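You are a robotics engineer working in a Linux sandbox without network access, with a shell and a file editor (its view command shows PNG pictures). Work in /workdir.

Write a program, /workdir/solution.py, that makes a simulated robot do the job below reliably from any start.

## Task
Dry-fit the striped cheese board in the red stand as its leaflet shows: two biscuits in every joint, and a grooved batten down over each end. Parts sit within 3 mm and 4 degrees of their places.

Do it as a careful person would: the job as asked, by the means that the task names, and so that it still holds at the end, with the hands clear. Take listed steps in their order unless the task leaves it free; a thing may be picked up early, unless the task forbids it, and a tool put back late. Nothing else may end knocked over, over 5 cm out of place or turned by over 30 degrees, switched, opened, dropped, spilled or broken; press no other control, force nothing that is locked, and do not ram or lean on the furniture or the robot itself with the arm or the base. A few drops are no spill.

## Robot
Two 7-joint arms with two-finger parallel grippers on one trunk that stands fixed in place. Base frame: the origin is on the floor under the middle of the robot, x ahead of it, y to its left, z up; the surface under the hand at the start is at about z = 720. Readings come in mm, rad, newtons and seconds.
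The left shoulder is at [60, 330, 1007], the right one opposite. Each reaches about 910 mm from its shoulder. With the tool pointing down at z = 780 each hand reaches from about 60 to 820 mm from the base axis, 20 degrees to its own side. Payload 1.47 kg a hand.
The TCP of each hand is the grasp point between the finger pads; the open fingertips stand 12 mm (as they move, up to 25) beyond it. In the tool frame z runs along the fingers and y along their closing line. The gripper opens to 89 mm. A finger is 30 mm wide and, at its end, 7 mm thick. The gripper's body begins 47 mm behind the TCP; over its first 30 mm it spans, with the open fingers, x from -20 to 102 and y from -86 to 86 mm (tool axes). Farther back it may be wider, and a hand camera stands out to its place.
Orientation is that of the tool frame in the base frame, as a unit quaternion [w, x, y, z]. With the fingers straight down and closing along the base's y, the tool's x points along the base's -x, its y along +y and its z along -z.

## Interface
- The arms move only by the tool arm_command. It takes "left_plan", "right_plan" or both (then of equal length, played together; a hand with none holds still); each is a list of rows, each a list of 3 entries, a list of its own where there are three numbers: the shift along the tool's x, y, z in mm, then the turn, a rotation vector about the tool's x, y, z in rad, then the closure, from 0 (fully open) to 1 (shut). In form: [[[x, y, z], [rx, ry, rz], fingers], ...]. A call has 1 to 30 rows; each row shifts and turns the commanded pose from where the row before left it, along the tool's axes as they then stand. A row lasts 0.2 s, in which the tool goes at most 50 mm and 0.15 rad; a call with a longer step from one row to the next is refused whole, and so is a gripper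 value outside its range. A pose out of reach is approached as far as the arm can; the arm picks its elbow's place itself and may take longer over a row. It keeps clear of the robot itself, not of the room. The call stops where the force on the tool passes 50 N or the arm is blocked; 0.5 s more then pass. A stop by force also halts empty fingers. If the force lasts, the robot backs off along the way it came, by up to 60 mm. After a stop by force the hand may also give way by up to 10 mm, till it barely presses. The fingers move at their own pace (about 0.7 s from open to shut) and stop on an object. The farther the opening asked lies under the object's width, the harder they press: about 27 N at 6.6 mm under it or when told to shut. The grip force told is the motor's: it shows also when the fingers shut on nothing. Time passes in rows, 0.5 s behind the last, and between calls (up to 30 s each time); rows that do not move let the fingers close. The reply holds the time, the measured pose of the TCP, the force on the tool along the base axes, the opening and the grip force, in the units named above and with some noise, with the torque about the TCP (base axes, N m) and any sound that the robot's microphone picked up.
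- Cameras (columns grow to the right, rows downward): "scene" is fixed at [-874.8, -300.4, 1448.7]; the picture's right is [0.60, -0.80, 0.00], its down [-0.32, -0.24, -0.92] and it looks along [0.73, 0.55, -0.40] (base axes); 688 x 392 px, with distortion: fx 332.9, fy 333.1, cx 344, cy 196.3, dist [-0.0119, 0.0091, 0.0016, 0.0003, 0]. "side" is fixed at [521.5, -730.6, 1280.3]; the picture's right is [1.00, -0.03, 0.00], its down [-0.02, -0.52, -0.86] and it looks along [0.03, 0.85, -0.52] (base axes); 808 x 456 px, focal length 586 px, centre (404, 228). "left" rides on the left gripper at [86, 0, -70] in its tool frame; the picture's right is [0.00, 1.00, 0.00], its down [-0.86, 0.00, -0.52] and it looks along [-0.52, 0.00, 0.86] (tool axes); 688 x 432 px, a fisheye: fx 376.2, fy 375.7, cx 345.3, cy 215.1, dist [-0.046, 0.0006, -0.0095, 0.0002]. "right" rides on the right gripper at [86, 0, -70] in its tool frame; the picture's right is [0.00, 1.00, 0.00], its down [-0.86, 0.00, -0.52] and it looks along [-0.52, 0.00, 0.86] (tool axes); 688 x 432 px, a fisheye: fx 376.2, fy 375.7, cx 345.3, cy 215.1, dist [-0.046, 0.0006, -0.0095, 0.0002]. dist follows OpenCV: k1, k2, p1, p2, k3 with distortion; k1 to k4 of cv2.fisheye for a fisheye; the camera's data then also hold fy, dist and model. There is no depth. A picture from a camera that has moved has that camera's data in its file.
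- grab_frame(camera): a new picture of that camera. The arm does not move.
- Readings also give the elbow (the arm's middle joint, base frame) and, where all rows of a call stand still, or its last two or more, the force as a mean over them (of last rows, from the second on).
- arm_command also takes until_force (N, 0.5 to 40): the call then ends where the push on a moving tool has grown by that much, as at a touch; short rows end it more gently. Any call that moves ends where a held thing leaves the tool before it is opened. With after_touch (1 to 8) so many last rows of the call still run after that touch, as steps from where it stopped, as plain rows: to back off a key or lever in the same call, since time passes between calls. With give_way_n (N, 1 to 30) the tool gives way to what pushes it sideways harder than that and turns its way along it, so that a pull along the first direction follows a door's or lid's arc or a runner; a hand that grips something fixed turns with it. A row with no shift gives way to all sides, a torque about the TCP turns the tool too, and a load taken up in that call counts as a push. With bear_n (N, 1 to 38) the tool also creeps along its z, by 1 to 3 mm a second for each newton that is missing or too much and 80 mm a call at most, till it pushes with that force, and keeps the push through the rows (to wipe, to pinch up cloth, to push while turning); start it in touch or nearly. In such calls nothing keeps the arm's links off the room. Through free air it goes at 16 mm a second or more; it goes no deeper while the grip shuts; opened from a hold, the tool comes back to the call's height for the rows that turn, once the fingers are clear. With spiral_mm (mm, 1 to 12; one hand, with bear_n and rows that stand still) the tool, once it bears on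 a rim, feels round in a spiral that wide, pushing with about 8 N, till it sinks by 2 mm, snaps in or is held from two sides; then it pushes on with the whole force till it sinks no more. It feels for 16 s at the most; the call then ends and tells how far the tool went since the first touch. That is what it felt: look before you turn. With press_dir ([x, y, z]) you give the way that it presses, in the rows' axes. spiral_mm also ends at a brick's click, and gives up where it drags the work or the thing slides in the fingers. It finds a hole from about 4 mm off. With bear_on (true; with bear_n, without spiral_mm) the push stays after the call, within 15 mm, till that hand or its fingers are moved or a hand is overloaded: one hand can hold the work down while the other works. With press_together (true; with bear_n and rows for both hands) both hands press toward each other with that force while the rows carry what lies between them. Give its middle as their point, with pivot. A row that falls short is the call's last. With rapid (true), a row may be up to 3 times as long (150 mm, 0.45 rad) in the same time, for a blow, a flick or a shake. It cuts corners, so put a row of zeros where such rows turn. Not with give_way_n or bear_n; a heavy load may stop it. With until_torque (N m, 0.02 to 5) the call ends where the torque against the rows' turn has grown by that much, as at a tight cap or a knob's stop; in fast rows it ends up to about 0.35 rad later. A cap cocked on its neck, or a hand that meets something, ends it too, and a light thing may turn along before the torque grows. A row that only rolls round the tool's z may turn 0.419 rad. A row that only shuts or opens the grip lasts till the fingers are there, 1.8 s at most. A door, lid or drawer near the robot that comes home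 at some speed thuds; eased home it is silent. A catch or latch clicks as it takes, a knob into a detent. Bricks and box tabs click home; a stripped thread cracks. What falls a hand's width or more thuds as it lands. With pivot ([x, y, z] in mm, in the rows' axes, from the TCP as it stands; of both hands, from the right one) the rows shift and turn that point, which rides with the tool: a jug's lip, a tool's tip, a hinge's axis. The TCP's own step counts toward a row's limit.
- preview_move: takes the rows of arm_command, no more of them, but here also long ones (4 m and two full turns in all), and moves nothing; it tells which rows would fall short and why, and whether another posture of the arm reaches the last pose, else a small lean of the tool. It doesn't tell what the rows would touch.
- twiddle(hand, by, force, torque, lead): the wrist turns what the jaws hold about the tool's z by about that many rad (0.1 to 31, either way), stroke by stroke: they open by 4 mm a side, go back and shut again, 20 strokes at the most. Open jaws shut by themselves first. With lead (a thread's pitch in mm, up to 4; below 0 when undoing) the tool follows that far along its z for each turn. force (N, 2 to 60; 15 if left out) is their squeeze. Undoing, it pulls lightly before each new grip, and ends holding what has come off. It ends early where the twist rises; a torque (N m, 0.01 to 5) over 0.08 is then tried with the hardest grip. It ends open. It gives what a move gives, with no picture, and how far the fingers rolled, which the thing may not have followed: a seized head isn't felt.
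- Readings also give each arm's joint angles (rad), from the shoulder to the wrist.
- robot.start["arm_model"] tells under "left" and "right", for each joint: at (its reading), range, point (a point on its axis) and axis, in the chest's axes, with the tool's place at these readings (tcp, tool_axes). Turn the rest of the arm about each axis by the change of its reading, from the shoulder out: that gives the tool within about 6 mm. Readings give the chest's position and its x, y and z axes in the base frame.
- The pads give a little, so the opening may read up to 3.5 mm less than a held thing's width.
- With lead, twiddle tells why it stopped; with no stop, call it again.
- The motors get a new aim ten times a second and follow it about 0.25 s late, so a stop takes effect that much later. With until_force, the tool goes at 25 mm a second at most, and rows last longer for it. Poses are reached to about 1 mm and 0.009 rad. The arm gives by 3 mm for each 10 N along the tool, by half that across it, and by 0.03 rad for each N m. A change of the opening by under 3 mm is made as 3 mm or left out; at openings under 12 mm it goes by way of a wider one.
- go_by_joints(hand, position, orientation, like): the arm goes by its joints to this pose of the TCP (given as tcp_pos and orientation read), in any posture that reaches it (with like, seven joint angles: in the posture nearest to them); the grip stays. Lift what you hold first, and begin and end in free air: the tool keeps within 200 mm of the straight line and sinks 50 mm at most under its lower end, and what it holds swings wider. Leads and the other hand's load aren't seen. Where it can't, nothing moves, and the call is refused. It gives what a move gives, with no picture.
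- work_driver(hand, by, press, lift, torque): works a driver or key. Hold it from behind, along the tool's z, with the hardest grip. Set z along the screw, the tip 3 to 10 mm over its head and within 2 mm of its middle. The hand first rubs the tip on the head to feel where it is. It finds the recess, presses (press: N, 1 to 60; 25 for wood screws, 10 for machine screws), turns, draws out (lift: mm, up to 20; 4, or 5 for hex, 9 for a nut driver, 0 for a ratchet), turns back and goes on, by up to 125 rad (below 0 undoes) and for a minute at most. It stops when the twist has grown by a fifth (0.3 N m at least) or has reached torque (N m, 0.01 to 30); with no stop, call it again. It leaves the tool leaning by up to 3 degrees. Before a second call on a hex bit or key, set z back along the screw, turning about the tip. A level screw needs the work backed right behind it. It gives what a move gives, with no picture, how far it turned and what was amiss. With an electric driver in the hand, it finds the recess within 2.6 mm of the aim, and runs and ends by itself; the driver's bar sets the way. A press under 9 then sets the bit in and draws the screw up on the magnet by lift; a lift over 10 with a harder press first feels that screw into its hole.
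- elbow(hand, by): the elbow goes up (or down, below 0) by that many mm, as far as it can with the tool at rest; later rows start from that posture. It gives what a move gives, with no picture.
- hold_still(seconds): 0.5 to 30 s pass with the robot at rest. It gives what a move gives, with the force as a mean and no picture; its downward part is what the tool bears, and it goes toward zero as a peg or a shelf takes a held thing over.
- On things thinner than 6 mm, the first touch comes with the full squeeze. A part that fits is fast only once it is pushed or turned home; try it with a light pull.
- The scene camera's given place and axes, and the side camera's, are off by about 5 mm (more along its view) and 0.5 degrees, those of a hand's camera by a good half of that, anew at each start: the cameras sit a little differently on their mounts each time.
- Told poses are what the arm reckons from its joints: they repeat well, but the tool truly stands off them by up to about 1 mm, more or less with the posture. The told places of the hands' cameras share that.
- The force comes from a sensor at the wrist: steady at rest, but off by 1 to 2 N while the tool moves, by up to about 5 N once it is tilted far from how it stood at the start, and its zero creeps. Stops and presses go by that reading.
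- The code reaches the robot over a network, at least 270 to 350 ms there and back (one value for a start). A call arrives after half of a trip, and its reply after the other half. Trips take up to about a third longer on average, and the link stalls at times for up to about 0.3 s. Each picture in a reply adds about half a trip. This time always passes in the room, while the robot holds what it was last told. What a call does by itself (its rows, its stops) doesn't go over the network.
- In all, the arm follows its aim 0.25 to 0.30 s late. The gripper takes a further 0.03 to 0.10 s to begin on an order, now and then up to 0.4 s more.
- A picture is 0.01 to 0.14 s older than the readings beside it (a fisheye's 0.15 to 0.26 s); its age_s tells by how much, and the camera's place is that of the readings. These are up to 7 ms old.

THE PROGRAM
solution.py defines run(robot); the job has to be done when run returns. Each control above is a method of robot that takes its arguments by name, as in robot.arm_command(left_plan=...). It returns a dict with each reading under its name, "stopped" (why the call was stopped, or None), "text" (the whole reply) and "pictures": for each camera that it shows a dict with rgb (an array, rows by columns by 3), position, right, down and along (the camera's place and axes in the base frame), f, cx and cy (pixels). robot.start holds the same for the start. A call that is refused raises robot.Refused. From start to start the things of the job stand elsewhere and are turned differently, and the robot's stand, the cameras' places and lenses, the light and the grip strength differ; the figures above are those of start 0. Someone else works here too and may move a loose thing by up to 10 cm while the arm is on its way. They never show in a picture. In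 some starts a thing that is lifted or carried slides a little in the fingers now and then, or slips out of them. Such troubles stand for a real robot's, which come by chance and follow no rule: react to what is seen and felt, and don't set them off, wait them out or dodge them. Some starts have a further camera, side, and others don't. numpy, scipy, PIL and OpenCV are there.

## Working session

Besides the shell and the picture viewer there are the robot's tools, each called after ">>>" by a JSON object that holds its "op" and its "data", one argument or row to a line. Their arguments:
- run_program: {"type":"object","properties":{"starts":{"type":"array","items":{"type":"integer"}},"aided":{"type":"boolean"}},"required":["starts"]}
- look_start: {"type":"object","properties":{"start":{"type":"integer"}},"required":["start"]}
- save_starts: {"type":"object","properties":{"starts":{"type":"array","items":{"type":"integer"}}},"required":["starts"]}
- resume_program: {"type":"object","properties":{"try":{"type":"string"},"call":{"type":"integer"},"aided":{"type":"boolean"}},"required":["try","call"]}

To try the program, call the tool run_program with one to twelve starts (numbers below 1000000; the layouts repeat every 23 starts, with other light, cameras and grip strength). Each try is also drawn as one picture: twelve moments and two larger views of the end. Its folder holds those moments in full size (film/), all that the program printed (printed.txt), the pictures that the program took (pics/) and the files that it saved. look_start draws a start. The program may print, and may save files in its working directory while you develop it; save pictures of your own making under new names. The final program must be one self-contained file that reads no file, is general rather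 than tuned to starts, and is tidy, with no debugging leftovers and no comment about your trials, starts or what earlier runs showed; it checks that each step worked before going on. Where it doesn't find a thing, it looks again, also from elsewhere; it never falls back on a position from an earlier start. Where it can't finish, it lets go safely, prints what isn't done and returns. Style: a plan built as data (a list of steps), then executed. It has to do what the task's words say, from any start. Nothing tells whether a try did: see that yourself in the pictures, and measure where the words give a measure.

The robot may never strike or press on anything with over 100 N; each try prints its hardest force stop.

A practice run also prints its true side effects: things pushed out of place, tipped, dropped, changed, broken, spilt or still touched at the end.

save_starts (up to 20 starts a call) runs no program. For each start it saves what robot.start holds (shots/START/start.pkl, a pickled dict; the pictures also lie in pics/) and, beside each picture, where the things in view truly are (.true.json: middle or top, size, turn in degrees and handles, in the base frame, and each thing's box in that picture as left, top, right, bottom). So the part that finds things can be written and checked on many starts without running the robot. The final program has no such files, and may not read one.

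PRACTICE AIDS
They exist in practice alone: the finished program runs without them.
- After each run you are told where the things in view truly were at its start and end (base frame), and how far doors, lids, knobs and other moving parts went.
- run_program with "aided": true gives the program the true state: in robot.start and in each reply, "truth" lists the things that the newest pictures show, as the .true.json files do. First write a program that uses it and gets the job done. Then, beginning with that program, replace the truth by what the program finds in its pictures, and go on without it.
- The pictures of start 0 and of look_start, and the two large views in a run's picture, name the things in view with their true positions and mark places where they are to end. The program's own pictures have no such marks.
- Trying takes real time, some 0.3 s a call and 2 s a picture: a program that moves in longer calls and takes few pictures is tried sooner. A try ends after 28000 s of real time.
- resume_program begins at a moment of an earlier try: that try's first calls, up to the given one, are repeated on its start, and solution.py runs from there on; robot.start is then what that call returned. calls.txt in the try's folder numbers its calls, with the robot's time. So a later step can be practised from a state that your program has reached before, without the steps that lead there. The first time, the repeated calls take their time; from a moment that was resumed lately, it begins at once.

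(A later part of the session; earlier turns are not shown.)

>>> {"op": "run_program", "data": {
  "starts": [57,54,63,64,65,66,67,68,69,70,71,72]
}}

```text
start 57: the program ran to its end; ended at 1668 s after 795 calls; force stops 0; side effects: none; picture: runs/032_start57/film.png
truly, at the start (base frame, mm): tongued walnut stave middle [540.0, -73.0, 737.0], turned -85.0 degrees; tongued maple stave middle [543.0, 174.0, 737.0], turned -79.0 degrees; tongued cherry stave middle [642.0, -73.0, 737.0], turned -103.0 degrees; tongued maple stave middle [711.0, 130.0, 737.0], turned -163.0 degrees; tongued walnut stave middle [687.0, 235.0, 737.0], turned 15.0 degrees; oval beech biscuit middle [549.0, -296.0, 737.0], turned -90.0 degrees; oval beech biscuit middle [593.0, -296.0, 737.0], turned -90.0 degrees; oval beech biscuit middle [637.0, -296.0, 737.0], turned -90.0 degrees; oval beech biscuit middle [681.0, -296.0, 737.0], turned -90.0 degrees; oval beech biscuit middle [549.0, -384.0, 737.0], turned -90.0 degrees; oval beech biscuit middle [593.0, -384.0, 737.0], turned -90.0 degrees; oval beech biscuit middle [637.0, -384.0, 737.0], turned -90.0 degrees; oval beech biscuit middle [681.0, -384.0, 737.0], turned -90.0 degrees; grooved oak batten middle [730.0, -410.0, 811.0], turned -90.0 degrees; grooved oak batten middle [800.0, -410.0, 811.0], turned -90.0 degrees
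truly, at the end (base frame, mm): tongued walnut stave middle [725.0, -105.0, 745.0], turned -90.0 degrees; tongued maple stave middle [726.0, -98.0, 847.0], turned -90.0 degrees; tongued cherry stave middle [726.0, -99.0, 813.0], turned -90.0 degrees; tongued maple stave middle [725.0, -109.0, 779.0], turned -90.0 degrees; tongued walnut stave middle [726.0, -100.0, 881.0], turned 90.0 degrees; oval beech biscuit middle [726.0, -154.0, 762.0], turned 90.0 degrees; grooved oak batten middle [730.0, -410.0, 811.0], turned -90.0 degrees; grooved oak batten middle [800.0, -410.0, 811.0], turned -90.0 degrees; brown mailer left inner wall middle [625.0, -704.0, 721.0], turned to 0.0 degrees (shut 90.0, open 0.0); brown mailer left wall top middle [625.0, -730.0, 721.0], turned to -0.0 degrees (shut 90.0, open 0.0); brown mailer left outer wall middle [625.0, -757.0, 721.0], turned to -0.0 degrees (shut 90.0, open 0.0); brown mailer left front ear middle [551.0, -763.0, 721.0], turned to -0.0 degrees (shut 90.0, open 0.0); brown mailer left back ear middle [699.0, -763.0, 721.0], turned to 0.0 degrees (shut 90.0, open 0.0)
truly, parts that move: brown mailer left inner wall turns from 90 (shut) to 0 (open) degrees: 0 at the start, 0 to 0 on the way, 0 at the end; brown mailer left wall top turns from 90 (shut) to 0 (open) degrees: -0 at the start, -0 to -0 on the way, -0 at the end; brown mailer left outer wall turns from 90 (shut) to 0 (open) degrees: -0 at the start, -0 to -0 on the way, -0 at the end; brown mailer left front ear turns from 90 (shut) to 0 (open) degrees: -0 at the start, -0 to -0 on the way, -0 at the end; brown mailer left back ear turns from 90 (shut) to 0 (open) degrees: 0 at the start, 0 to 0 on the way, 0 at the end
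fit right biscuit of joint 2: the biscuit has left the right hand
fit right biscuit of joint 2: the right hand did not get the biscuit (opening 0.0)
fit right biscuit of joint 2: the biscuit does not go in
fit stave 4, the maple stave: the maple stave is not where it was seen
fit right batten: the right hand met something on its way down to the batten
fit right batten: the right hand met something on its way down to the batten
fit right batten: the fallen batten is not to be seen clearly
fit right batten: the fallen batten is not to be seen clearly
fit right batten: the fallen batten is not to be seen clearly
fit right batten: the fallen batten is not to be seen clearly
fit right batten: the fallen batten is not to be seen clearly
fit right batten: the fallen batten is not to be seen clearly
fit right batten: the fallen batten is not to be seen clearly
fit right batten: the fallen batten is not to be seen clearly
fit right batten: the fallen batten is not to be seen clearly
fit right batten: the fallen batten is not to be seen clearly
Not done: fit right batten; fit left batten; look the battens over; take the hands away
calls 795 t 1667.4

start 54: the program ran to its end; ended at 669 s after 353 calls; force stops 0; side effects: none; picture: runs/032_start54/film.png
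truly, at the start (base frame, mm): tongued walnut stave middle [670.0, 268.0, 737.0], turned 3.0 degrees; tongued maple stave middle [590.0, 136.0, 737.0], turned 18.0 degrees; tongued cherry stave middle [584.0, -13.0, 737.0], turned -27.0 degrees; tongued maple stave middle [716.0, 211.0, 737.0], turned -7.0 degrees; tongued walnut stave middle [780.0, 353.0, 737.0], turned 1.0 degrees; oval beech biscuit middle [549.0, -196.0, 737.0], turned -90.0 degrees; oval beech biscuit middle [593.0, -196.0, 737.0], turned -90.0 degrees; oval beech biscuit middle [637.0, -196.0, 737.0], turned -90.0 degrees; oval beech biscuit middle [681.0, -196.0, 737.0], turned -90.0 degrees; oval beech biscuit middle [549.0, -284.0, 737.0], turned -90.0 degrees; oval beech biscuit middle [593.0, -284.0, 737.0], turned -90.0 degrees; oval beech biscuit middle [637.0, -284.0, 737.0], turned -90.0 degrees; oval beech biscuit middle [681.0, -284.0, 737.0], turned -90.0 degrees; grooved oak batten middle [730.0, -310.0, 811.0], turned -90.0 degrees; grooved oak batten middle [800.0, -310.0, 811.0], turned -90.0 degrees; cheese board leaflet middle [955.0, 62.0, 853.0], turned -85.0 degrees
truly, at the end (base frame, mm): tongued walnut stave middle [725.0, 1.0, 745.0], turned -90.0 degrees; tongued maple stave middle [725.0, 1.0, 847.0], turned -90.0 degrees; tongued cherry stave middle [725.0, 1.0, 813.0], turned -90.0 degrees; tongued maple stave middle [725.0, 1.0, 779.0], turned -90.0 degrees; tongued walnut stave middle [725.0, 0.0, 881.0], turned -90.0 degrees; grooved oak batten middle [725.0, -102.0, 813.0], turned -90.0 degrees; grooved oak batten middle [725.0, 104.0, 813.0], turned 90.0 degrees; brown mailer left inner wall middle [625.0, -604.0, 721.0], turned to 0.0 degrees (shut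 90.0, open 0.0); brown mailer left wall top middle [625.0, -630.0, 721.0], turned to -0.0 degrees (shut 90.0, open 0.0); brown mailer left outer wall middle [625.0, -657.0, 721.0], turned to -0.0 degrees (shut 90.0, open 0.0); brown mailer left front ear middle [551.0, -663.0, 721.0], turned to -0.0 degrees (shut 90.0, open 0.0); brown mailer left back ear middle [699.0, -663.0, 721.0], turned to 0.0 degrees (shut 90.0, open 0.0); brown mailer left lid wing middle [776.0, -676.0, 721.0], turned to 0.0 degrees (shut 90.0, open 0.0); brown mailer front wall middle [550.0, -770.0, 721.0], turned to 0.0 degrees (shut 90.0, open 0.0); brown mailer middle [625.0, -770.0, 721.0], turned -90.0 degrees; mailer leaflet middle [982.0, -460.0, 853.0], turned -90.0 degrees
truly, parts that move: brown mailer left inner wall turns from 90 (shut) to 0 (open) degrees: 0 at the start, 0 to 0 on the way, 0 at the end; brown mailer left lid wing turns from 90 (shut) to 0 (open) degrees: 0 at the start, 0 to 0 on the way, 0 at the end; brown mailer left wall top turns from 90 (shut) to 0 (open) degrees: -0 at the start, -0 to -0 on the way, -0 at the end; brown mailer left outer wall turns from 90 (shut) to 0 (open) degrees: -0 at the start, -0 to -0 on the way, -0 at the end; brown mailer left front ear turns from 90 (shut) to 0 (open) degrees: -0 at the start, -0 to -0 on the way, -0 at the end; brown mailer left back ear turns from 90 (shut) to 0 (open) degrees: 0 at the start, 0 to 0 on the way, 0 at the end; brown mailer front wall turns from 90 (shut) to 0 (open) degrees: 0 at the start, 0 to 0 on the way, 0 at the end
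The board is dry-fitted.
calls 353 t 669.2

start 63: the program ran to its end; ended at 622 s after 325 calls; force stops 0; side effects: none; picture: runs/032_start63/film.png
truly, at the start (base frame, mm): 
truly, at the end (base frame, mm): tongued walnut stave middle [725.0, 50.0, 745.0], turned -90.0 degrees; tongued maple stave middle [726.0, 50.0, 847.0], turned -90.0 degrees; tongued cherry stave middle [726.0, 49.0, 813.0], turned -90.0 degrees; tongued maple stave middle [726.0, 50.0, 779.0], turned -90.0 degrees; tongued walnut stave middle [726.0, 50.0, 881.0], turned -90.0 degrees; grooved oak batten middle [726.0, -54.0, 813.0], turned -90.0 degrees; grooved oak batten middle [725.0, 154.0, 813.0], turned 90.0 degrees; brown mailer left inner wall middle [625.0, -554.0, 721.0], turned to 0.0 degrees (shut 90.0, open 0.0); brown mailer left wall top middle [625.0, -580.0, 721.0], turned to -0.0 degrees (shut 90.0, open 0.0); brown mailer left front ear middle [551.0, -613.0, 721.0], turned to -0.0 degrees (shut 90.0, open 0.0); brown mailer left outer wall middle [625.0, -607.0, 721.0], turned to -0.0 degrees (shut 90.0, open 0.0); brown mailer left back ear middle [699.0, -613.0, 721.0], turned to 0.0 degrees (shut 90.0, open 0.0); brown mailer left lid wing middle [776.0, -626.0, 721.0], turned to 0.0 degrees (shut 90.0, open 0.0); brown mailer front wall middle [550.0, -720.0, 721.0], turned to 0.0 degrees (shut 90.0, open 0.0); brown mailer middle [625.0, -720.0, 721.0], turned -90.0 degrees; brown mailer back wall middle [701.0, -720.0, 721.0], turned to -0.0 degrees (shut 90.0, open 0.0)
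truly, parts that move: brown mailer left inner wall turns from 90 (shut) to 0 (open) degrees: 0 at the start, 0 to 0 on the way, 0 at the end; brown mailer left wall top turns from 90 (shut) to 0 (open) degrees: -0 at the start, -0 to -0 on the way, -0 at the end; brown mailer left front ear turns from 90 (shut) to 0 (open) degrees: -0 at the start, -0 to -0 on the way, -0 at the end; brown mailer left outer wall turns from 90 (shut) to 0 (open) degrees: -0 at the start, -0 to -0 on the way, -0 at the end; brown mailer left back ear turns from 90 (shut) to 0 (open) degrees: 0 at the start, 0 to 0 on the way, 0 at the end; brown mailer left lid wing turns from 90 (shut) to 0 (open) degrees: 0 at the start, 0 to 0 on the way, 0 at the end; brown mailer front wall turns from 90 (shut) to 0 (open) degrees: 0 at the start, 0 to 0 on the way, 0 at the end; brown mailer back wall turns from 90 (shut) to 0 (open) degrees: -0 at the start, -0 to -0 on the way, -0 at the end
The board is dry-fitted.
calls 325 t 621.5

start 64: the program ran to its end; ended at 661 s after 358 calls; force stops 0; side effects: none; picture: runs/032_start64/film.png
truly, at the start (base frame, mm): 
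truly, at the end (base frame, mm): tongued walnut stave middle [725.0, 0.0, 745.0], turned -90.0 degrees; tongued maple stave middle [725.0, 0.0, 779.0], turned -90.0 degrees; tongued cherry stave middle [725.0, 0.0, 813.0], turned -90.0 degrees; tongued maple stave middle [725.0, -1.0, 847.0], turned 90.0 degrees; tongued walnut stave middle [725.0, -1.0, 881.0], turned -90.0 degrees; grooved oak batten middle [725.0, -104.0, 813.0], turned -90.0 degrees; grooved oak batten middle [725.0, 104.0, 813.0], turned 89.0 degrees; brown mailer left inner wall middle [625.0, -604.0, 721.0], turned to 0.0 degrees (shut 90.0, open 0.0); brown mailer left wall top middle [625.0, -630.0, 721.0], turned to -0.0 degrees (shut 90.0, open 0.0); brown mailer left outer wall middle [625.0, -657.0, 721.0], turned to -0.0 degrees (shut 90.0, open 0.0); brown mailer left front ear middle [551.0, -663.0, 721.0], turned to -0.0 degrees (shut 90.0, open 0.0); brown mailer left back ear middle [699.0, -663.0, 721.0], turned to 0.0 degrees (shut 90.0, open 0.0); brown mailer left lid wing middle [776.0, -676.0, 721.0], turned to 0.0 degrees (shut 90.0, open 0.0); brown mailer front wall middle [550.0, -770.0, 721.0], turned to 0.0 degrees (shut 90.0, open 0.0); brown mailer middle [625.0, -770.0, 721.0], turned -90.0 degrees; mailer leaflet middle [982.0, -460.0, 853.0], turned -90.0 degrees
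truly, parts that move: brown mailer left outer wall turns from 90 (shut) to 0 (open) degrees: -0 at the start, -0 to -0 on the way, -0 at the end; brown mailer left back ear turns from 90 (shut) to 0 (open) degrees: 0 at the start, 0 to 0 on the way, 0 at the end; brown mailer left inner wall turns from 90 (shut) to 0 (open) degrees: 0 at the start, 0 to 0 on the way, 0 at the end; brown mailer left wall top turns from 90 (shut) to 0 (open) degrees: -0 at the start, -0 to -0 on the way, -0 at the end; brown mailer left front ear turns from 90 (shut) to 0 (open) degrees: -0 at the start, -0 to -0 on the way, -0 at the end; brown mailer left lid wing turns from 90 (shut) to 0 (open) degrees: 0 at the start, 0 to 0 on the way, 0 at the end; brown mailer front wall turns from 90 (shut) to 0 (open) degrees: 0 at the start, 0 to 0 on the way, 0 at the end
fit stave 3, the cherry stave: the cherry stave is not where it was seen
The board is dry-fitted.
calls 358 t 660.9

start 65: the program ran to its end; ended at 1791 s after 823 calls; force stops 0; side effects: none; picture: runs/032_start65/film.png
truly, at the start (base frame, mm): 
truly, at the end (base frame, mm): tongued walnut stave middle [775.0, 1.0, 745.0], turned -90.0 degrees; tongued maple stave middle [775.0, 0.0, 847.0], turned -90.0 degrees; tongued cherry stave middle [775.0, 0.0, 813.0], turned 90.0 degrees; tongued maple stave middle [775.0, 1.0, 779.0], turned 90.0 degrees; tongued walnut stave middle [775.0, -1.0, 881.0], turned -90.0 degrees; oval beech biscuit middle [775.0, 48.0, 863.0], turned -90.0 degrees; oval beech biscuit middle [775.0, 49.0, 795.0], turned -90.0 degrees; oval beech biscuit middle [775.0, 49.0, 761.0], turned -90.0 degrees; oval beech biscuit middle [775.0, -47.0, 795.0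], turned 90.0 degrees; oval beech biscuit middle [776.0, -47.0, 863.0], turned -90.0 degrees; oval beech biscuit middle [775.0, 48.0, 829.0], turned -90.0 degrees; oval beech biscuit middle [775.0, -48.0, 829.0], turned -90.0 degrees; oval beech biscuit middle [775.0, -47.0, 761.0], turned 90.0 degrees; grooved oak batten middle [775.0, -103.0, 813.0], turned -90.0 degrees; grooved oak batten middle [775.0, 104.0, 813.0], turned 90.0 degrees; brown mailer left inner wall middle [675.0, -604.0, 721.0], turned to 0.0 degrees (shut 90.0, open 0.0)
truly, parts that move: brown mailer left inner wall turns from 90 (shut) to 0 (open) degrees: 0 at the start, 0 to 0 on the way, 0 at the end
fit left batten: the batten has slid in the fingers
fit left batten: no hand can fit the batten
fit left batten: the batten is not where it was seen
fit left batten: the batten is not where it was seen
fit left batten: the batten has slid in the fingers
fit left batten: the batten has slid in the fingers
fit left batten: the batten has slid in the fingers
fit left batten: the batten has slid in the fingers
fit left batten: the batten has slid in the fingers
fit left batten: the batten has slid in the fingers
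fit left batten: the batten has slid in the fingers
The board is dry-fitted.
calls 823 t 1791.0

start 66: the program ran to its end; ended at 1650 s after 825 calls; force stops 0; side effects: none; picture: runs/032_start66/film.png
truly, at the start (base frame, mm): 
truly, at the end (base frame, mm): tongued walnut stave middle [725.0, 49.0, 745.0], turned 90.0 degrees; tongued maple stave middle [725.0, 49.0, 779.0], turned 90.0 degrees; tongued cherry stave middle [725.0, 50.0, 813.0], turned -90.0 degrees; tongued maple stave middle [725.0, 50.0, 847.0], turned -90.0 degrees; tongued walnut stave middle [725.0, 51.0, 881.0], turned -90.0 degrees; grooved oak batten middle [725.0, -54.0, 813.0], turned -90.0 degrees; grooved oak batten middle [725.0, 153.0, 813.0], turned 90.0 degrees; brown mailer left inner wall middle [625.0, -554.0, 721.0], turned to 0.0 degrees (shut 90.0, open 0.0); brown mailer left wall top middle [625.0, -580.0, 721.0], turned to -0.0 degrees (shut 90.0, open 0.0); brown mailer left front ear middle [551.0, -613.0, 721.0], turned to -0.0 degrees (shut 90.0, open 0.0); brown mailer left outer wall middle [625.0, -607.0, 721.0], turned to -0.0 degrees (shut 90.0, open 0.0); brown mailer left back ear middle [699.0, -613.0, 721.0], turned to 0.0 degrees (shut 90.0, open 0.0); brown mailer left lid wing middle [776.0, -626.0, 721.0], turned to 0.0 degrees (shut 90.0, open 0.0); brown mailer front wall middle [550.0, -720.0, 721.0], turned to 0.0 degrees (shut 90.0, open 0.0); brown mailer middle [625.0, -720.0, 721.0], turned -90.0 degrees; brown mailer back wall middle [701.0, -720.0, 721.0], turned to -0.0 degrees (shut 90.0, open 0.0)
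truly, parts that move: brown mailer left inner wall turns from 90 (shut) to 0 (open) degrees: 0 at the start, 0 to 0 on the way, 0 at the end; brown mailer left wall top turns from 90 (shut) to 0 (open) degrees: -0 at the start, -0 to -0 on the way, -0 at the end; brown mailer left front ear turns from 90 (shut) to 0 (open) degrees: -0 at the start, -0 to -0 on the way, -0 at the end; brown mailer left outer wall turns from 90 (shut) to 0 (open) degrees: -0 at the start, -0 to -0 on the way, -0 at the end; brown mailer left back ear turns from 90 (shut) to 0 (open) degrees: 0 at the start, 0 to 0 on the way, 0 at the end; brown mailer left lid wing turns from 90 (shut) to 0 (open) degrees: 0 at the start, 0 to 0 on the way, 0 at the end; brown mailer front wall turns from 90 (shut) to 0 (open) degrees: 0 at the start, 0 to 0 on the way, 0 at the end; brown mailer back wall turns from 90 (shut) to 0 (open) degrees: -0 at the start, -0 to -0 on the way, -0 at the end
fit left biscuit of joint 2: the biscuit has left the left hand
fit right biscuit of joint 3: the biscuit has left the right hand
fit left batten: the batten does not go in
fit left batten: the batten does not go in
fit left batten: the batten does not go in
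fit left batten: the batten does not go in
fit left batten: the batten does not go in
look the battens over: the batten is not seen in its place
look the battens over: the batten is not seen in its place
look the battens over: the right hand has no clear way
The board is dry-fitted.
calls 825 t 1649.8

start 67: the program ran to its end; ended at 623 s after 324 calls; force stops 0; side effects: none; picture: runs/032_start67/film.png
truly, at the start (base frame, mm): tongued walnut stave middle [599.0, 275.0, 737.0], turned -30.0 degrees; tongued maple stave middle [736.0, 398.0, 737.0], turned -4.0 degrees; tongued cherry stave middle [814.0, 10.0, 737.0], turned 62.0 degrees; tongued maple stave middle [600.0, 104.0, 737.0], turned -130.0 degrees; tongued walnut stave middle [685.0, 357.0, 737.0], turned 0.0 degrees; oval beech biscuit middle [549.0, -146.0, 737.0], turned -90.0 degrees; oval beech biscuit middle [593.0, -146.0, 737.0], turned -90.0 degrees; oval beech biscuit middle [637.0, -146.0, 737.0], turned -90.0 degrees; oval beech biscuit middle [681.0, -146.0, 737.0], turned -90.0 degrees; oval beech biscuit middle [549.0, -234.0, 737.0], turned -90.0 degrees; oval beech biscuit middle [593.0, -234.0, 737.0], turned -90.0 degrees; oval beech biscuit middle [637.0, -234.0, 737.0], turned -90.0 degrees; oval beech biscuit middle [681.0, -234.0, 737.0], turned -90.0 degrees; grooved oak batten middle [730.0, -260.0, 811.0], turned -90.0 degrees; grooved oak batten middle [800.0, -260.0, 811.0], turned -90.0 degrees
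truly, at the end (base frame, mm): tongued walnut stave middle [725.0, 50.0, 745.0], turned -90.0 degrees; tongued maple stave middle [725.0, 50.0, 779.0], turned -90.0 degrees; tongued cherry stave middle [726.0, 50.0, 813.0], turned 90.0 degrees; tongued maple stave middle [726.0, 49.0, 847.0], turned -90.0 degrees; tongued walnut stave middle [726.0, 50.0, 881.0], turned -91.0 degrees; grooved oak batten middle [725.0, -54.0, 813.0], turned -90.0 degrees; grooved oak batten middle [726.0, 154.0, 813.0], turned 90.0 degrees; brown mailer left inner wall middle [625.0, -554.0, 721.0], turned to 0.0 degrees (shut 90.0, open 0.0); brown mailer left wall top middle [625.0, -580.0, 721.0], turned to -0.0 degrees (shut 90.0, open 0.0); brown mailer left outer wall middle [625.0, -607.0, 721.0], turned to -0.0 degrees (shut 90.0, open 0.0); brown mailer left front ear middle [551.0, -613.0, 721.0], turned to -0.0 degrees (shut 90.0, open 0.0); brown mailer left back ear middle [699.0, -613.0, 721.0], turned to 0.0 degrees (shut 90.0, open 0.0); brown mailer left lid wing middle [776.0, -626.0, 721.0], turned to 0.0 degrees (shut 90.0, open 0.0); brown mailer front wall middle [550.0, -720.0, 721.0], turned to 0.0 degrees (shut 90.0, open 0.0); brown mailer middle [625.0, -720.0, 721.0], turned -90.0 degrees; brown mailer back wall middle [701.0, -720.0, 721.0], turned to -0.0 degrees (shut 90.0, open 0.0)
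truly, parts that move: brown mailer left inner wall turns from 90 (shut) to 0 (open) degrees: 0 at the start, 0 to 0 on the way, 0 at the end; brown mailer lid turns from 90 (shut) to 0 (open) degrees: -0 at the start, -0 to -0 on the way, -0 at the end; brown mailer left wall top turns from 90 (shut) to 0 (open) degrees: -0 at the start, -0 to -0 on the way, -0 at the end; brown mailer left front ear turns from 90 (shut) to 0 (open) degrees: -0 at the start, -0 to -0 on the way, -0 at the end; brown mailer left outer wall turns from 90 (shut) to 0 (open) degrees: -0 at the start, -0 to -0 on the way, -0 at the end; brown mailer left back ear turns from 90 (shut) to 0 (open) degrees: 0 at the start, 0 to 0 on the way, 0 at the end; brown mailer left lid wing turns from 90 (shut) to 0 (open) degrees: 0 at the start, 0 to 0 on the way, 0 at the end; brown mailer front wall turns from 90 (shut) to 0 (open) degrees: 0 at the start, 0 to 0 on the way, 0 at the end
The board is dry-fitted.
calls 324 t 622.7

start 68: the program ran to its end; ended at 1140 s after 536 calls; force stops 0; side effects: none; picture: runs/032_start68/film.png
truly, at the start (base frame, mm): tongued walnut stave middle [698.0, 172.0, 737.0], turned -1.0 degrees; tongued maple stave middle [754.0, 305.0, 737.0], turned 5.0 degrees; tongued cherry stave middle [803.0, -142.0, 737.0], turned 103.0 degrees; tongued maple stave middle [646.0, 118.0, 737.0], turned -172.0 degrees; tongued walnut stave middle [603.0, 231.0, 737.0], turned -14.0 degrees; oval beech biscuit middle [549.0, -246.0, 737.0], turned -90.0 degrees; oval beech biscuit middle [593.0, -246.0, 737.0], turned -90.0 degrees; oval beech biscuit middle [637.0, -246.0, 737.0], turned -90.0 degrees; oval beech biscuit middle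 [681.0, -246.0, 737.0], turned -90.0 degrees; oval beech biscuit middle [549.0, -334.0, 737.0], turned -90.0 degrees; oval beech biscuit middle [593.0, -334.0, 737.0], turned -90.0 degrees; oval beech biscuit middle [637.0, -334.0, 737.0], turned -90.0 degrees; oval beech biscuit middle [681.0, -334.0, 737.0], turned -90.0 degrees; grooved oak batten middle [730.0, -360.0, 811.0], turned -90.0 degrees; grooved oak batten middle [800.0, -360.0, 811.0], turned -90.0 degrees
truly, at the end (base frame, mm): tongued walnut stave middle [725.0, -51.0, 745.0], turned -90.0 degrees; tongued maple stave middle [725.0, -51.0, 779.0], turned -90.0 degrees; tongued cherry stave middle [725.0, -51.0, 813.0], turned 90.0 degrees; tongued maple stave middle [725.0, -52.0, 847.0], turned 90.0 degrees; tongued walnut stave middle [725.0, -52.0, 881.0], turned -90.0 degrees; oval beech biscuit middle [725.0, -4.0, 829.0], turned -90.0 degrees; oval beech biscuit middle [725.0, -3.0, 795.0], turned -90.0 degrees; oval beech biscuit middle [725.0, -2.0, 761.0], turned 90.0 degrees; oval beech biscuit middle [725.0, -4.0, 863.0], turned -90.0 degrees; oval beech biscuit middle [725.0, -99.0, 829.0], turned 90.0 degrees; oval beech biscuit middle [725.0, -99.0, 795.0], turned -90.0 degrees; oval beech biscuit middle [725.0, -99.0, 761.0], turned 90.0 degrees; grooved oak batten middle [725.0, -155.0, 813.0], turned -90.0 degrees; grooved oak batten middle [725.0, 52.0, 813.0], turned 90.0 degrees; brown mailer left inner wall middle [625.0, -654.0, 721.0], turned to 0.0 degrees (shut 90.0, open 0.0); brown mailer left wall top middle [625.0, -680.0, 721.0], turned to -0.0 degrees (shut 90.0, open 0.0)
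truly, parts that move: brown mailer left inner wall turns from 90 (shut) to 0 (open) degrees: 0 at the start, 0 to 0 on the way, 0 at the end; brown mailer left wall top turns from 90 (shut) to 0 (open) degrees: -0 at the start, -0 to -0 on the way, -0 at the end
fit stave 1, the slotted walnut stave: the slotted walnut stave is not where it was seen
fit right biscuit of joint 3: the biscuit has left the right hand
fit right biscuit of joint 3: the biscuit has left the right hand
fit right batten: the batten has left the right hand
fit left batten: the batten has left the right hand
The board is dry-fitted.
calls 535 t 1140.3

start 69: the program ran to its end; ended at 762 s after 373 calls; force stops 0; side effects: none; picture: runs/032_start69/film.png
truly, at the start (base frame, mm): 
truly, at the end (base frame, mm): tongued walnut stave middle [725.0, 50.0, 745.0], turned -90.0 degrees; tongued maple stave middle [725.0, 50.0, 847.0], turned 90.0 degrees; tongued cherry stave middle [725.0, 50.0, 813.0], turned -90.0 degrees; tongued maple stave middle [725.0, 50.0, 779.0], turned -90.0 degrees; tongued walnut stave middle [725.0, 50.0, 881.0], turned -90.0 degrees; oval beech biscuit middle [725.0, 98.0, 829.0], turned -90.0 degrees; grooved oak batten middle [725.0, -53.0, 813.0], turned -90.0 degrees; grooved oak batten middle [725.0, 154.0, 813.0], turned 90.0 degrees; brown mailer left inner wall middle [625.0, -554.0, 721.0], turned to 0.0 degrees (shut 90.0, open 0.0); brown mailer left wall top middle [625.0, -580.0, 721.0], turned to -0.0 degrees (shut 90.0, open 0.0); brown mailer left front ear middle [551.0, -613.0, 721.0], turned to -0.0 degrees (shut 90.0, open 0.0); brown mailer left outer wall middle [625.0, -607.0, 721.0], turned to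 -0.0 degrees (shut 90.0, open 0.0); brown mailer left back ear middle [699.0, -613.0, 721.0], turned to 0.0 degrees (shut 90.0, open 0.0); brown mailer left lid wing middle [776.0, -626.0, 721.0], turned to 0.0 degrees (shut 90.0, open 0.0); brown mailer front wall middle [550.0, -720.0, 721.0], turned to 0.0 degrees (shut 90.0, open 0.0); brown mailer middle [625.0, -720.0, 721.0], turned -90.0 degrees
truly, parts that move: brown mailer left inner wall turns from 90 (shut) to 0 (open) degrees: 0 at the start, 0 to 0 on the way, 0 at the end; brown mailer left wall top turns from 90 (shut) to 0 (open) degrees: -0 at the start, -0 to -0 on the way, -0 at the end; brown mailer left front ear turns from 90 (shut) to 0 (open) degrees: -0 at the start, -0 to -0 on the way, -0 at the end; brown mailer left outer wall turns from 90 (shut) to 0 (open) degrees: -0 at the start, -0 to -0 on the way, -0 at the end; brown mailer left back ear turns from 90 (shut) to 0 (open) degrees: 0 at the start, 0 to 0 on the way, 0 at the end; brown mailer left lid wing turns from 90 (shut) to 0 (open) degrees: 0 at the start, 0 to 0 on the way, 0 at the end; brown mailer front wall turns from 90 (shut) to 0 (open) degrees: 0 at the start, 0 to 0 on the way, 0 at the end
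fit left biscuit of joint 2: the biscuit has left the left hand
fit left biscuit of joint 2: the biscuit has left the left hand
fit stave 3, the cherry stave: the cherry stave has left the left hand
The board is dry-fitted.
calls 372 t 761.9

start 70: the program ran to its end; ended at 613 s after 324 calls; force stops 0; side effects: none; picture: runs/032_start70/film.png
truly, at the start (base frame, mm): tongued walnut stave middle [799.0, 2.0, 737.0], turned 96.0 degrees; tongued maple stave middle [618.0, 210.0, 737.0], turned 177.0 degrees; tongued cherry stave middle [594.0, -41.0, 737.0], turned -108.0 degrees; tongued maple stave middle [505.0, -53.0, 737.0], turned -95.0 degrees; tongued walnut stave middle [764.0, 288.0, 737.0], turned 12.0 degrees; oval beech biscuit middle [549.0, -246.0, 737.0], turned -90.0 degrees; oval beech biscuit middle [593.0, -246.0, 737.0], turned -90.0 degrees; oval beech biscuit middle [637.0, -246.0, 737.0], turned -90.0 degrees; oval beech biscuit middle [681.0, -246.0, 737.0], turned -90.0 degrees; oval beech biscuit middle [549.0, -334.0, 737.0], turned -90.0 degrees; oval beech biscuit middle [593.0, -334.0, 737.0], turned -90.0 degrees; oval beech biscuit middle [637.0, -334.0, 737.0], turned -90.0 degrees; oval beech biscuit middle [681.0, -334.0, 737.0], turned -90.0 degrees; grooved oak batten middle [730.0, -360.0, 811.0], turned -90.0 degrees; grooved oak batten middle [800.0, -360.0, 811.0], turned -90.0 degrees
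truly, at the end (base frame, mm): tongued walnut stave middle [725.0, -50.0, 745.0], turned 90.0 degrees; tongued maple stave middle [725.0, -50.0, 779.0], turned 90.0 degrees; tongued cherry stave middle [725.0, -49.0, 813.0], turned -90.0 degrees; tongued maple stave middle [725.0, -49.0, 847.0], turned -90.0 degrees; tongued walnut stave middle [726.0, -49.0, 881.0], turned -90.0 degrees; grooved oak batten middle [725.0, -153.0, 813.0], turned -90.0 degrees; grooved oak batten middle [726.0, 54.0, 813.0], turned 90.0 degrees; brown mailer left inner wall middle [625.0, -654.0, 721.0], turned to 0.0 degrees (shut 90.0, open 0.0); brown mailer left wall top middle [625.0, -680.0, 721.0], turned to -0.0 degrees (shut 90.0, open 0.0); brown mailer left outer wall middle [625.0, -707.0, 721.0], turned to -0.0 degrees (shut 90.0, open 0.0); brown mailer left front ear middle [551.0, -713.0, 721.0], turned to -0.0 degrees (shut 90.0, open 0.0); brown mailer left back ear middle [699.0, -713.0, 721.0], turned to 0.0 degrees (shut 90.0, open 0.0)
truly, parts that move: brown mailer left inner wall turns from 90 (shut) to 0 (open) degrees: 0 at the start, 0 to 0 on the way, 0 at the end; brown mailer left wall top turns from 90 (shut) to 0 (open) degrees: -0 at the start, -0 to -0 on the way, -0 at the end; brown mailer left outer wall turns from 90 (shut) to 0 (open) degrees: -0 at the start, -0 to -0 on the way, -0 at the end; brown mailer left front ear turns from 90 (shut) to 0 (open) degrees: -0 at the start, -0 to -0 on the way, -0 at the end; brown mailer left back ear turns from 90 (shut) to 0 (open) degrees: 0 at the start, 0 to 0 on the way, 0 at the end
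The board is dry-fitted.
calls 324 t 613.2

start 71: the program ran to its end; ended at 583 s after 307 calls; force stops 0; side effects: none; picture: runs/032_start71/film.png
truly, at the start (base frame, mm): tongued walnut stave middle [573.0, 128.0, 737.0], turned -39.0 degrees; tongued maple stave middle [609.0, 459.0, 737.0], turned 2.0 degrees; tongued cherry stave middle [609.0, 309.0, 737.0], turned -176.0 degrees; tongued maple stave middle [811.0, 144.0, 737.0], turned -62.0 degrees; tongued walnut stave middle [698.0, 386.0, 737.0], turned 19.0 degrees; oval beech biscuit middle [549.0, -96.0, 737.0], turned -90.0 degrees; oval beech biscuit middle [593.0, -96.0, 737.0], turned -90.0 degrees; oval beech biscuit middle [637.0, -96.0, 737.0], turned -90.0 degrees; oval beech biscuit middle [681.0, -96.0, 737.0], turned -90.0 degrees; oval beech biscuit middle [549.0, -184.0, 737.0], turned -90.0 degrees; oval beech biscuit middle [593.0, -184.0, 737.0], turned -90.0 degrees; oval beech biscuit middle [637.0, -184.0, 737.0], turned -90.0 degrees; oval beech biscuit middle [681.0, -184.0, 737.0], turned -90.0 degrees; grooved oak batten middle [730.0, -210.0, 811.0], turned -90.0 degrees; grooved oak batten middle [800.0, -210.0, 811.0], turned -90.0 degrees
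truly, at the end (base frame, mm): tongued walnut stave middle [725.0, 100.0, 745.0], turned -90.0 degrees; tongued maple stave middle [725.0, 99.0, 847.0], turned -90.0 degrees; tongued cherry stave middle [726.0, 99.0, 813.0], turned 90.0 degrees; tongued maple stave middle [726.0, 100.0, 779.0], turned -90.0 degrees; tongued walnut stave middle [726.0, 99.0, 881.0], turned -90.0 degrees; oval beech biscuit middle [726.0, 52.0, 795.0], turned -90.0 degrees; oval beech biscuit middle [725.0, 52.0, 761.0], turned -90.0 degrees; oval beech biscuit middle [725.0, 148.0, 863.0], turned -90.0 degrees; oval beech biscuit middle [726.0, 148.0, 829.0], turned -90.0 degrees; oval beech biscuit middle [726.0, 148.0, 795.0], turned -90.0 degrees; oval beech biscuit middle [725.0, 146.0, 762.0], turned -90.0 degrees; grooved oak batten middle [725.0, -4.0, 813.0], turned -90.0 degrees; grooved oak batten middle [725.0, 203.0, 813.0], turned 90.0 degrees; brown mailer left inner wall middle [625.0, -504.0, 721.0], turned to 0.0 degrees (shut 90.0, open 0.0); brown mailer left wall top middle [625.0, -530.0, 721.0], turned to -0.0 degrees (shut 90.0, open 0.0); brown mailer left front ear middle [551.0, -563.0, 721.0], turned to -0.0 degrees (shut 90.0, open 0.0)
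truly, parts that move: brown mailer left inner wall turns from 90 (shut) to 0 (open) degrees: 0 at the start, 0 to 0 on the way, 0 at the end; brown mailer left wall top turns from 90 (shut) to 0 (open) degrees: -0 at the start, -0 to -0 on the way, -0 at the end; brown mailer left front ear turns from 90 (shut) to 0 (open) degrees: -0 at the start, -0 to -0 on the way, -0 at the end
The board is dry-fitted.
calls 307 t 583.2

start 72: the program ran to its end; ended at 1147 s after 555 calls; force stops 0; side effects: none; picture: runs/032_start72/film.png
truly, at the start (base frame, mm): 
truly, at the end (base frame, mm): tongued walnut stave middle [725.0, -100.0, 745.0], turned -90.0 degrees; tongued maple stave middle [726.0, -100.0, 779.0], turned 90.0 degrees; tongued cherry stave middle [726.0, -101.0, 813.0], turned -90.0 degrees; tongued maple stave middle [726.0, -99.0, 847.0], turned 90.0 degrees; tongued walnut stave middle [726.0, -99.0, 881.0], turned -90.0 degrees; oval beech biscuit middle [726.0, -148.0, 864.0], turned -90.0 degrees; oval beech biscuit middle [726.0, -147.0, 830.0], turned -90.0 degrees; oval beech biscuit middle [726.0, -148.0, 795.0], turned -90.0 degrees; oval beech biscuit middle [725.0, -148.0, 761.0], turned 90.0 degrees; oval beech biscuit middle [726.0, -52.0, 864.0], turned -90.0 degrees; oval beech biscuit middle [726.0, -52.0, 830.0], turned -90.0 degrees; oval beech biscuit middle [726.0, -52.0, 795.0], turned -90.0 degrees; oval beech biscuit middle [725.0, -52.0, 761.0], turned 90.0 degrees; grooved oak batten middle [730.0, -410.0, 811.0], turned -90.0 degrees; grooved oak batten middle [800.0, -410.0, 811.0], turned -90.0 degrees; brown mailer left inner wall middle [625.0, -704.0, 721.0], turned to 0.0 degrees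 (shut 90.0, open 0.0)
truly, parts that move: brown mailer left inner wall turns from 90 (shut) to 0 (open) degrees: 0 at the start, 0 to 0 on the way, 0 at the end
fit right batten: the right hand met something on its way down to the batten
fit right batten: the right hand met something on its way down to the batten
fit right batten: the fallen batten is not to be seen clearly
fit right batten: the fallen batten is not to be seen clearly
fit right batten: the fallen batten is not to be seen clearly
fit right batten: the fallen batten is not to be seen clearly
fit right batten: the fallen batten is not to be seen clearly
fit right batten: the fallen batten is not to be seen clearly
fit right batten: the fallen batten is not to be seen clearly
fit right batten: the fallen batten is not to be seen clearly
fit right batten: the fallen batten is not to be seen clearly
fit right batten: the fallen batten is not to be seen clearly
Not done: fit right batten; fit left batten; look the battens over; take the hands away
calls 555 t 1147.0
```

```bash
cd /workdir; wc -l src/*.py; ls runs | tail -30
```

```text
    37 src/00_head.py
   144 src/10_camera.py
   266 src/12_edges.py
    55 src/14_gripper.py
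    80 src/16_parts.py
   246 src/20_find.py
   134 src/22_stray.py
    44 src/28_arm.py
   287 src/30_hand.py
   331 src/40_plan.py
   624 src/50_job.py
  2248 total
030_start39
030_start44
030_start45
030_start47
030_start48
030_start50
031_start51
031_start52
031_start53
031_start54
031_start55
031_start56
031_start57
031_start58
031_start59
031_start60
031_start61
031_start62
032_start54
032_start57
032_start63
032_start64
032_start65
032_start66
032_start67
032_start68
032_start69
032_start70
032_start71
032_start72
```

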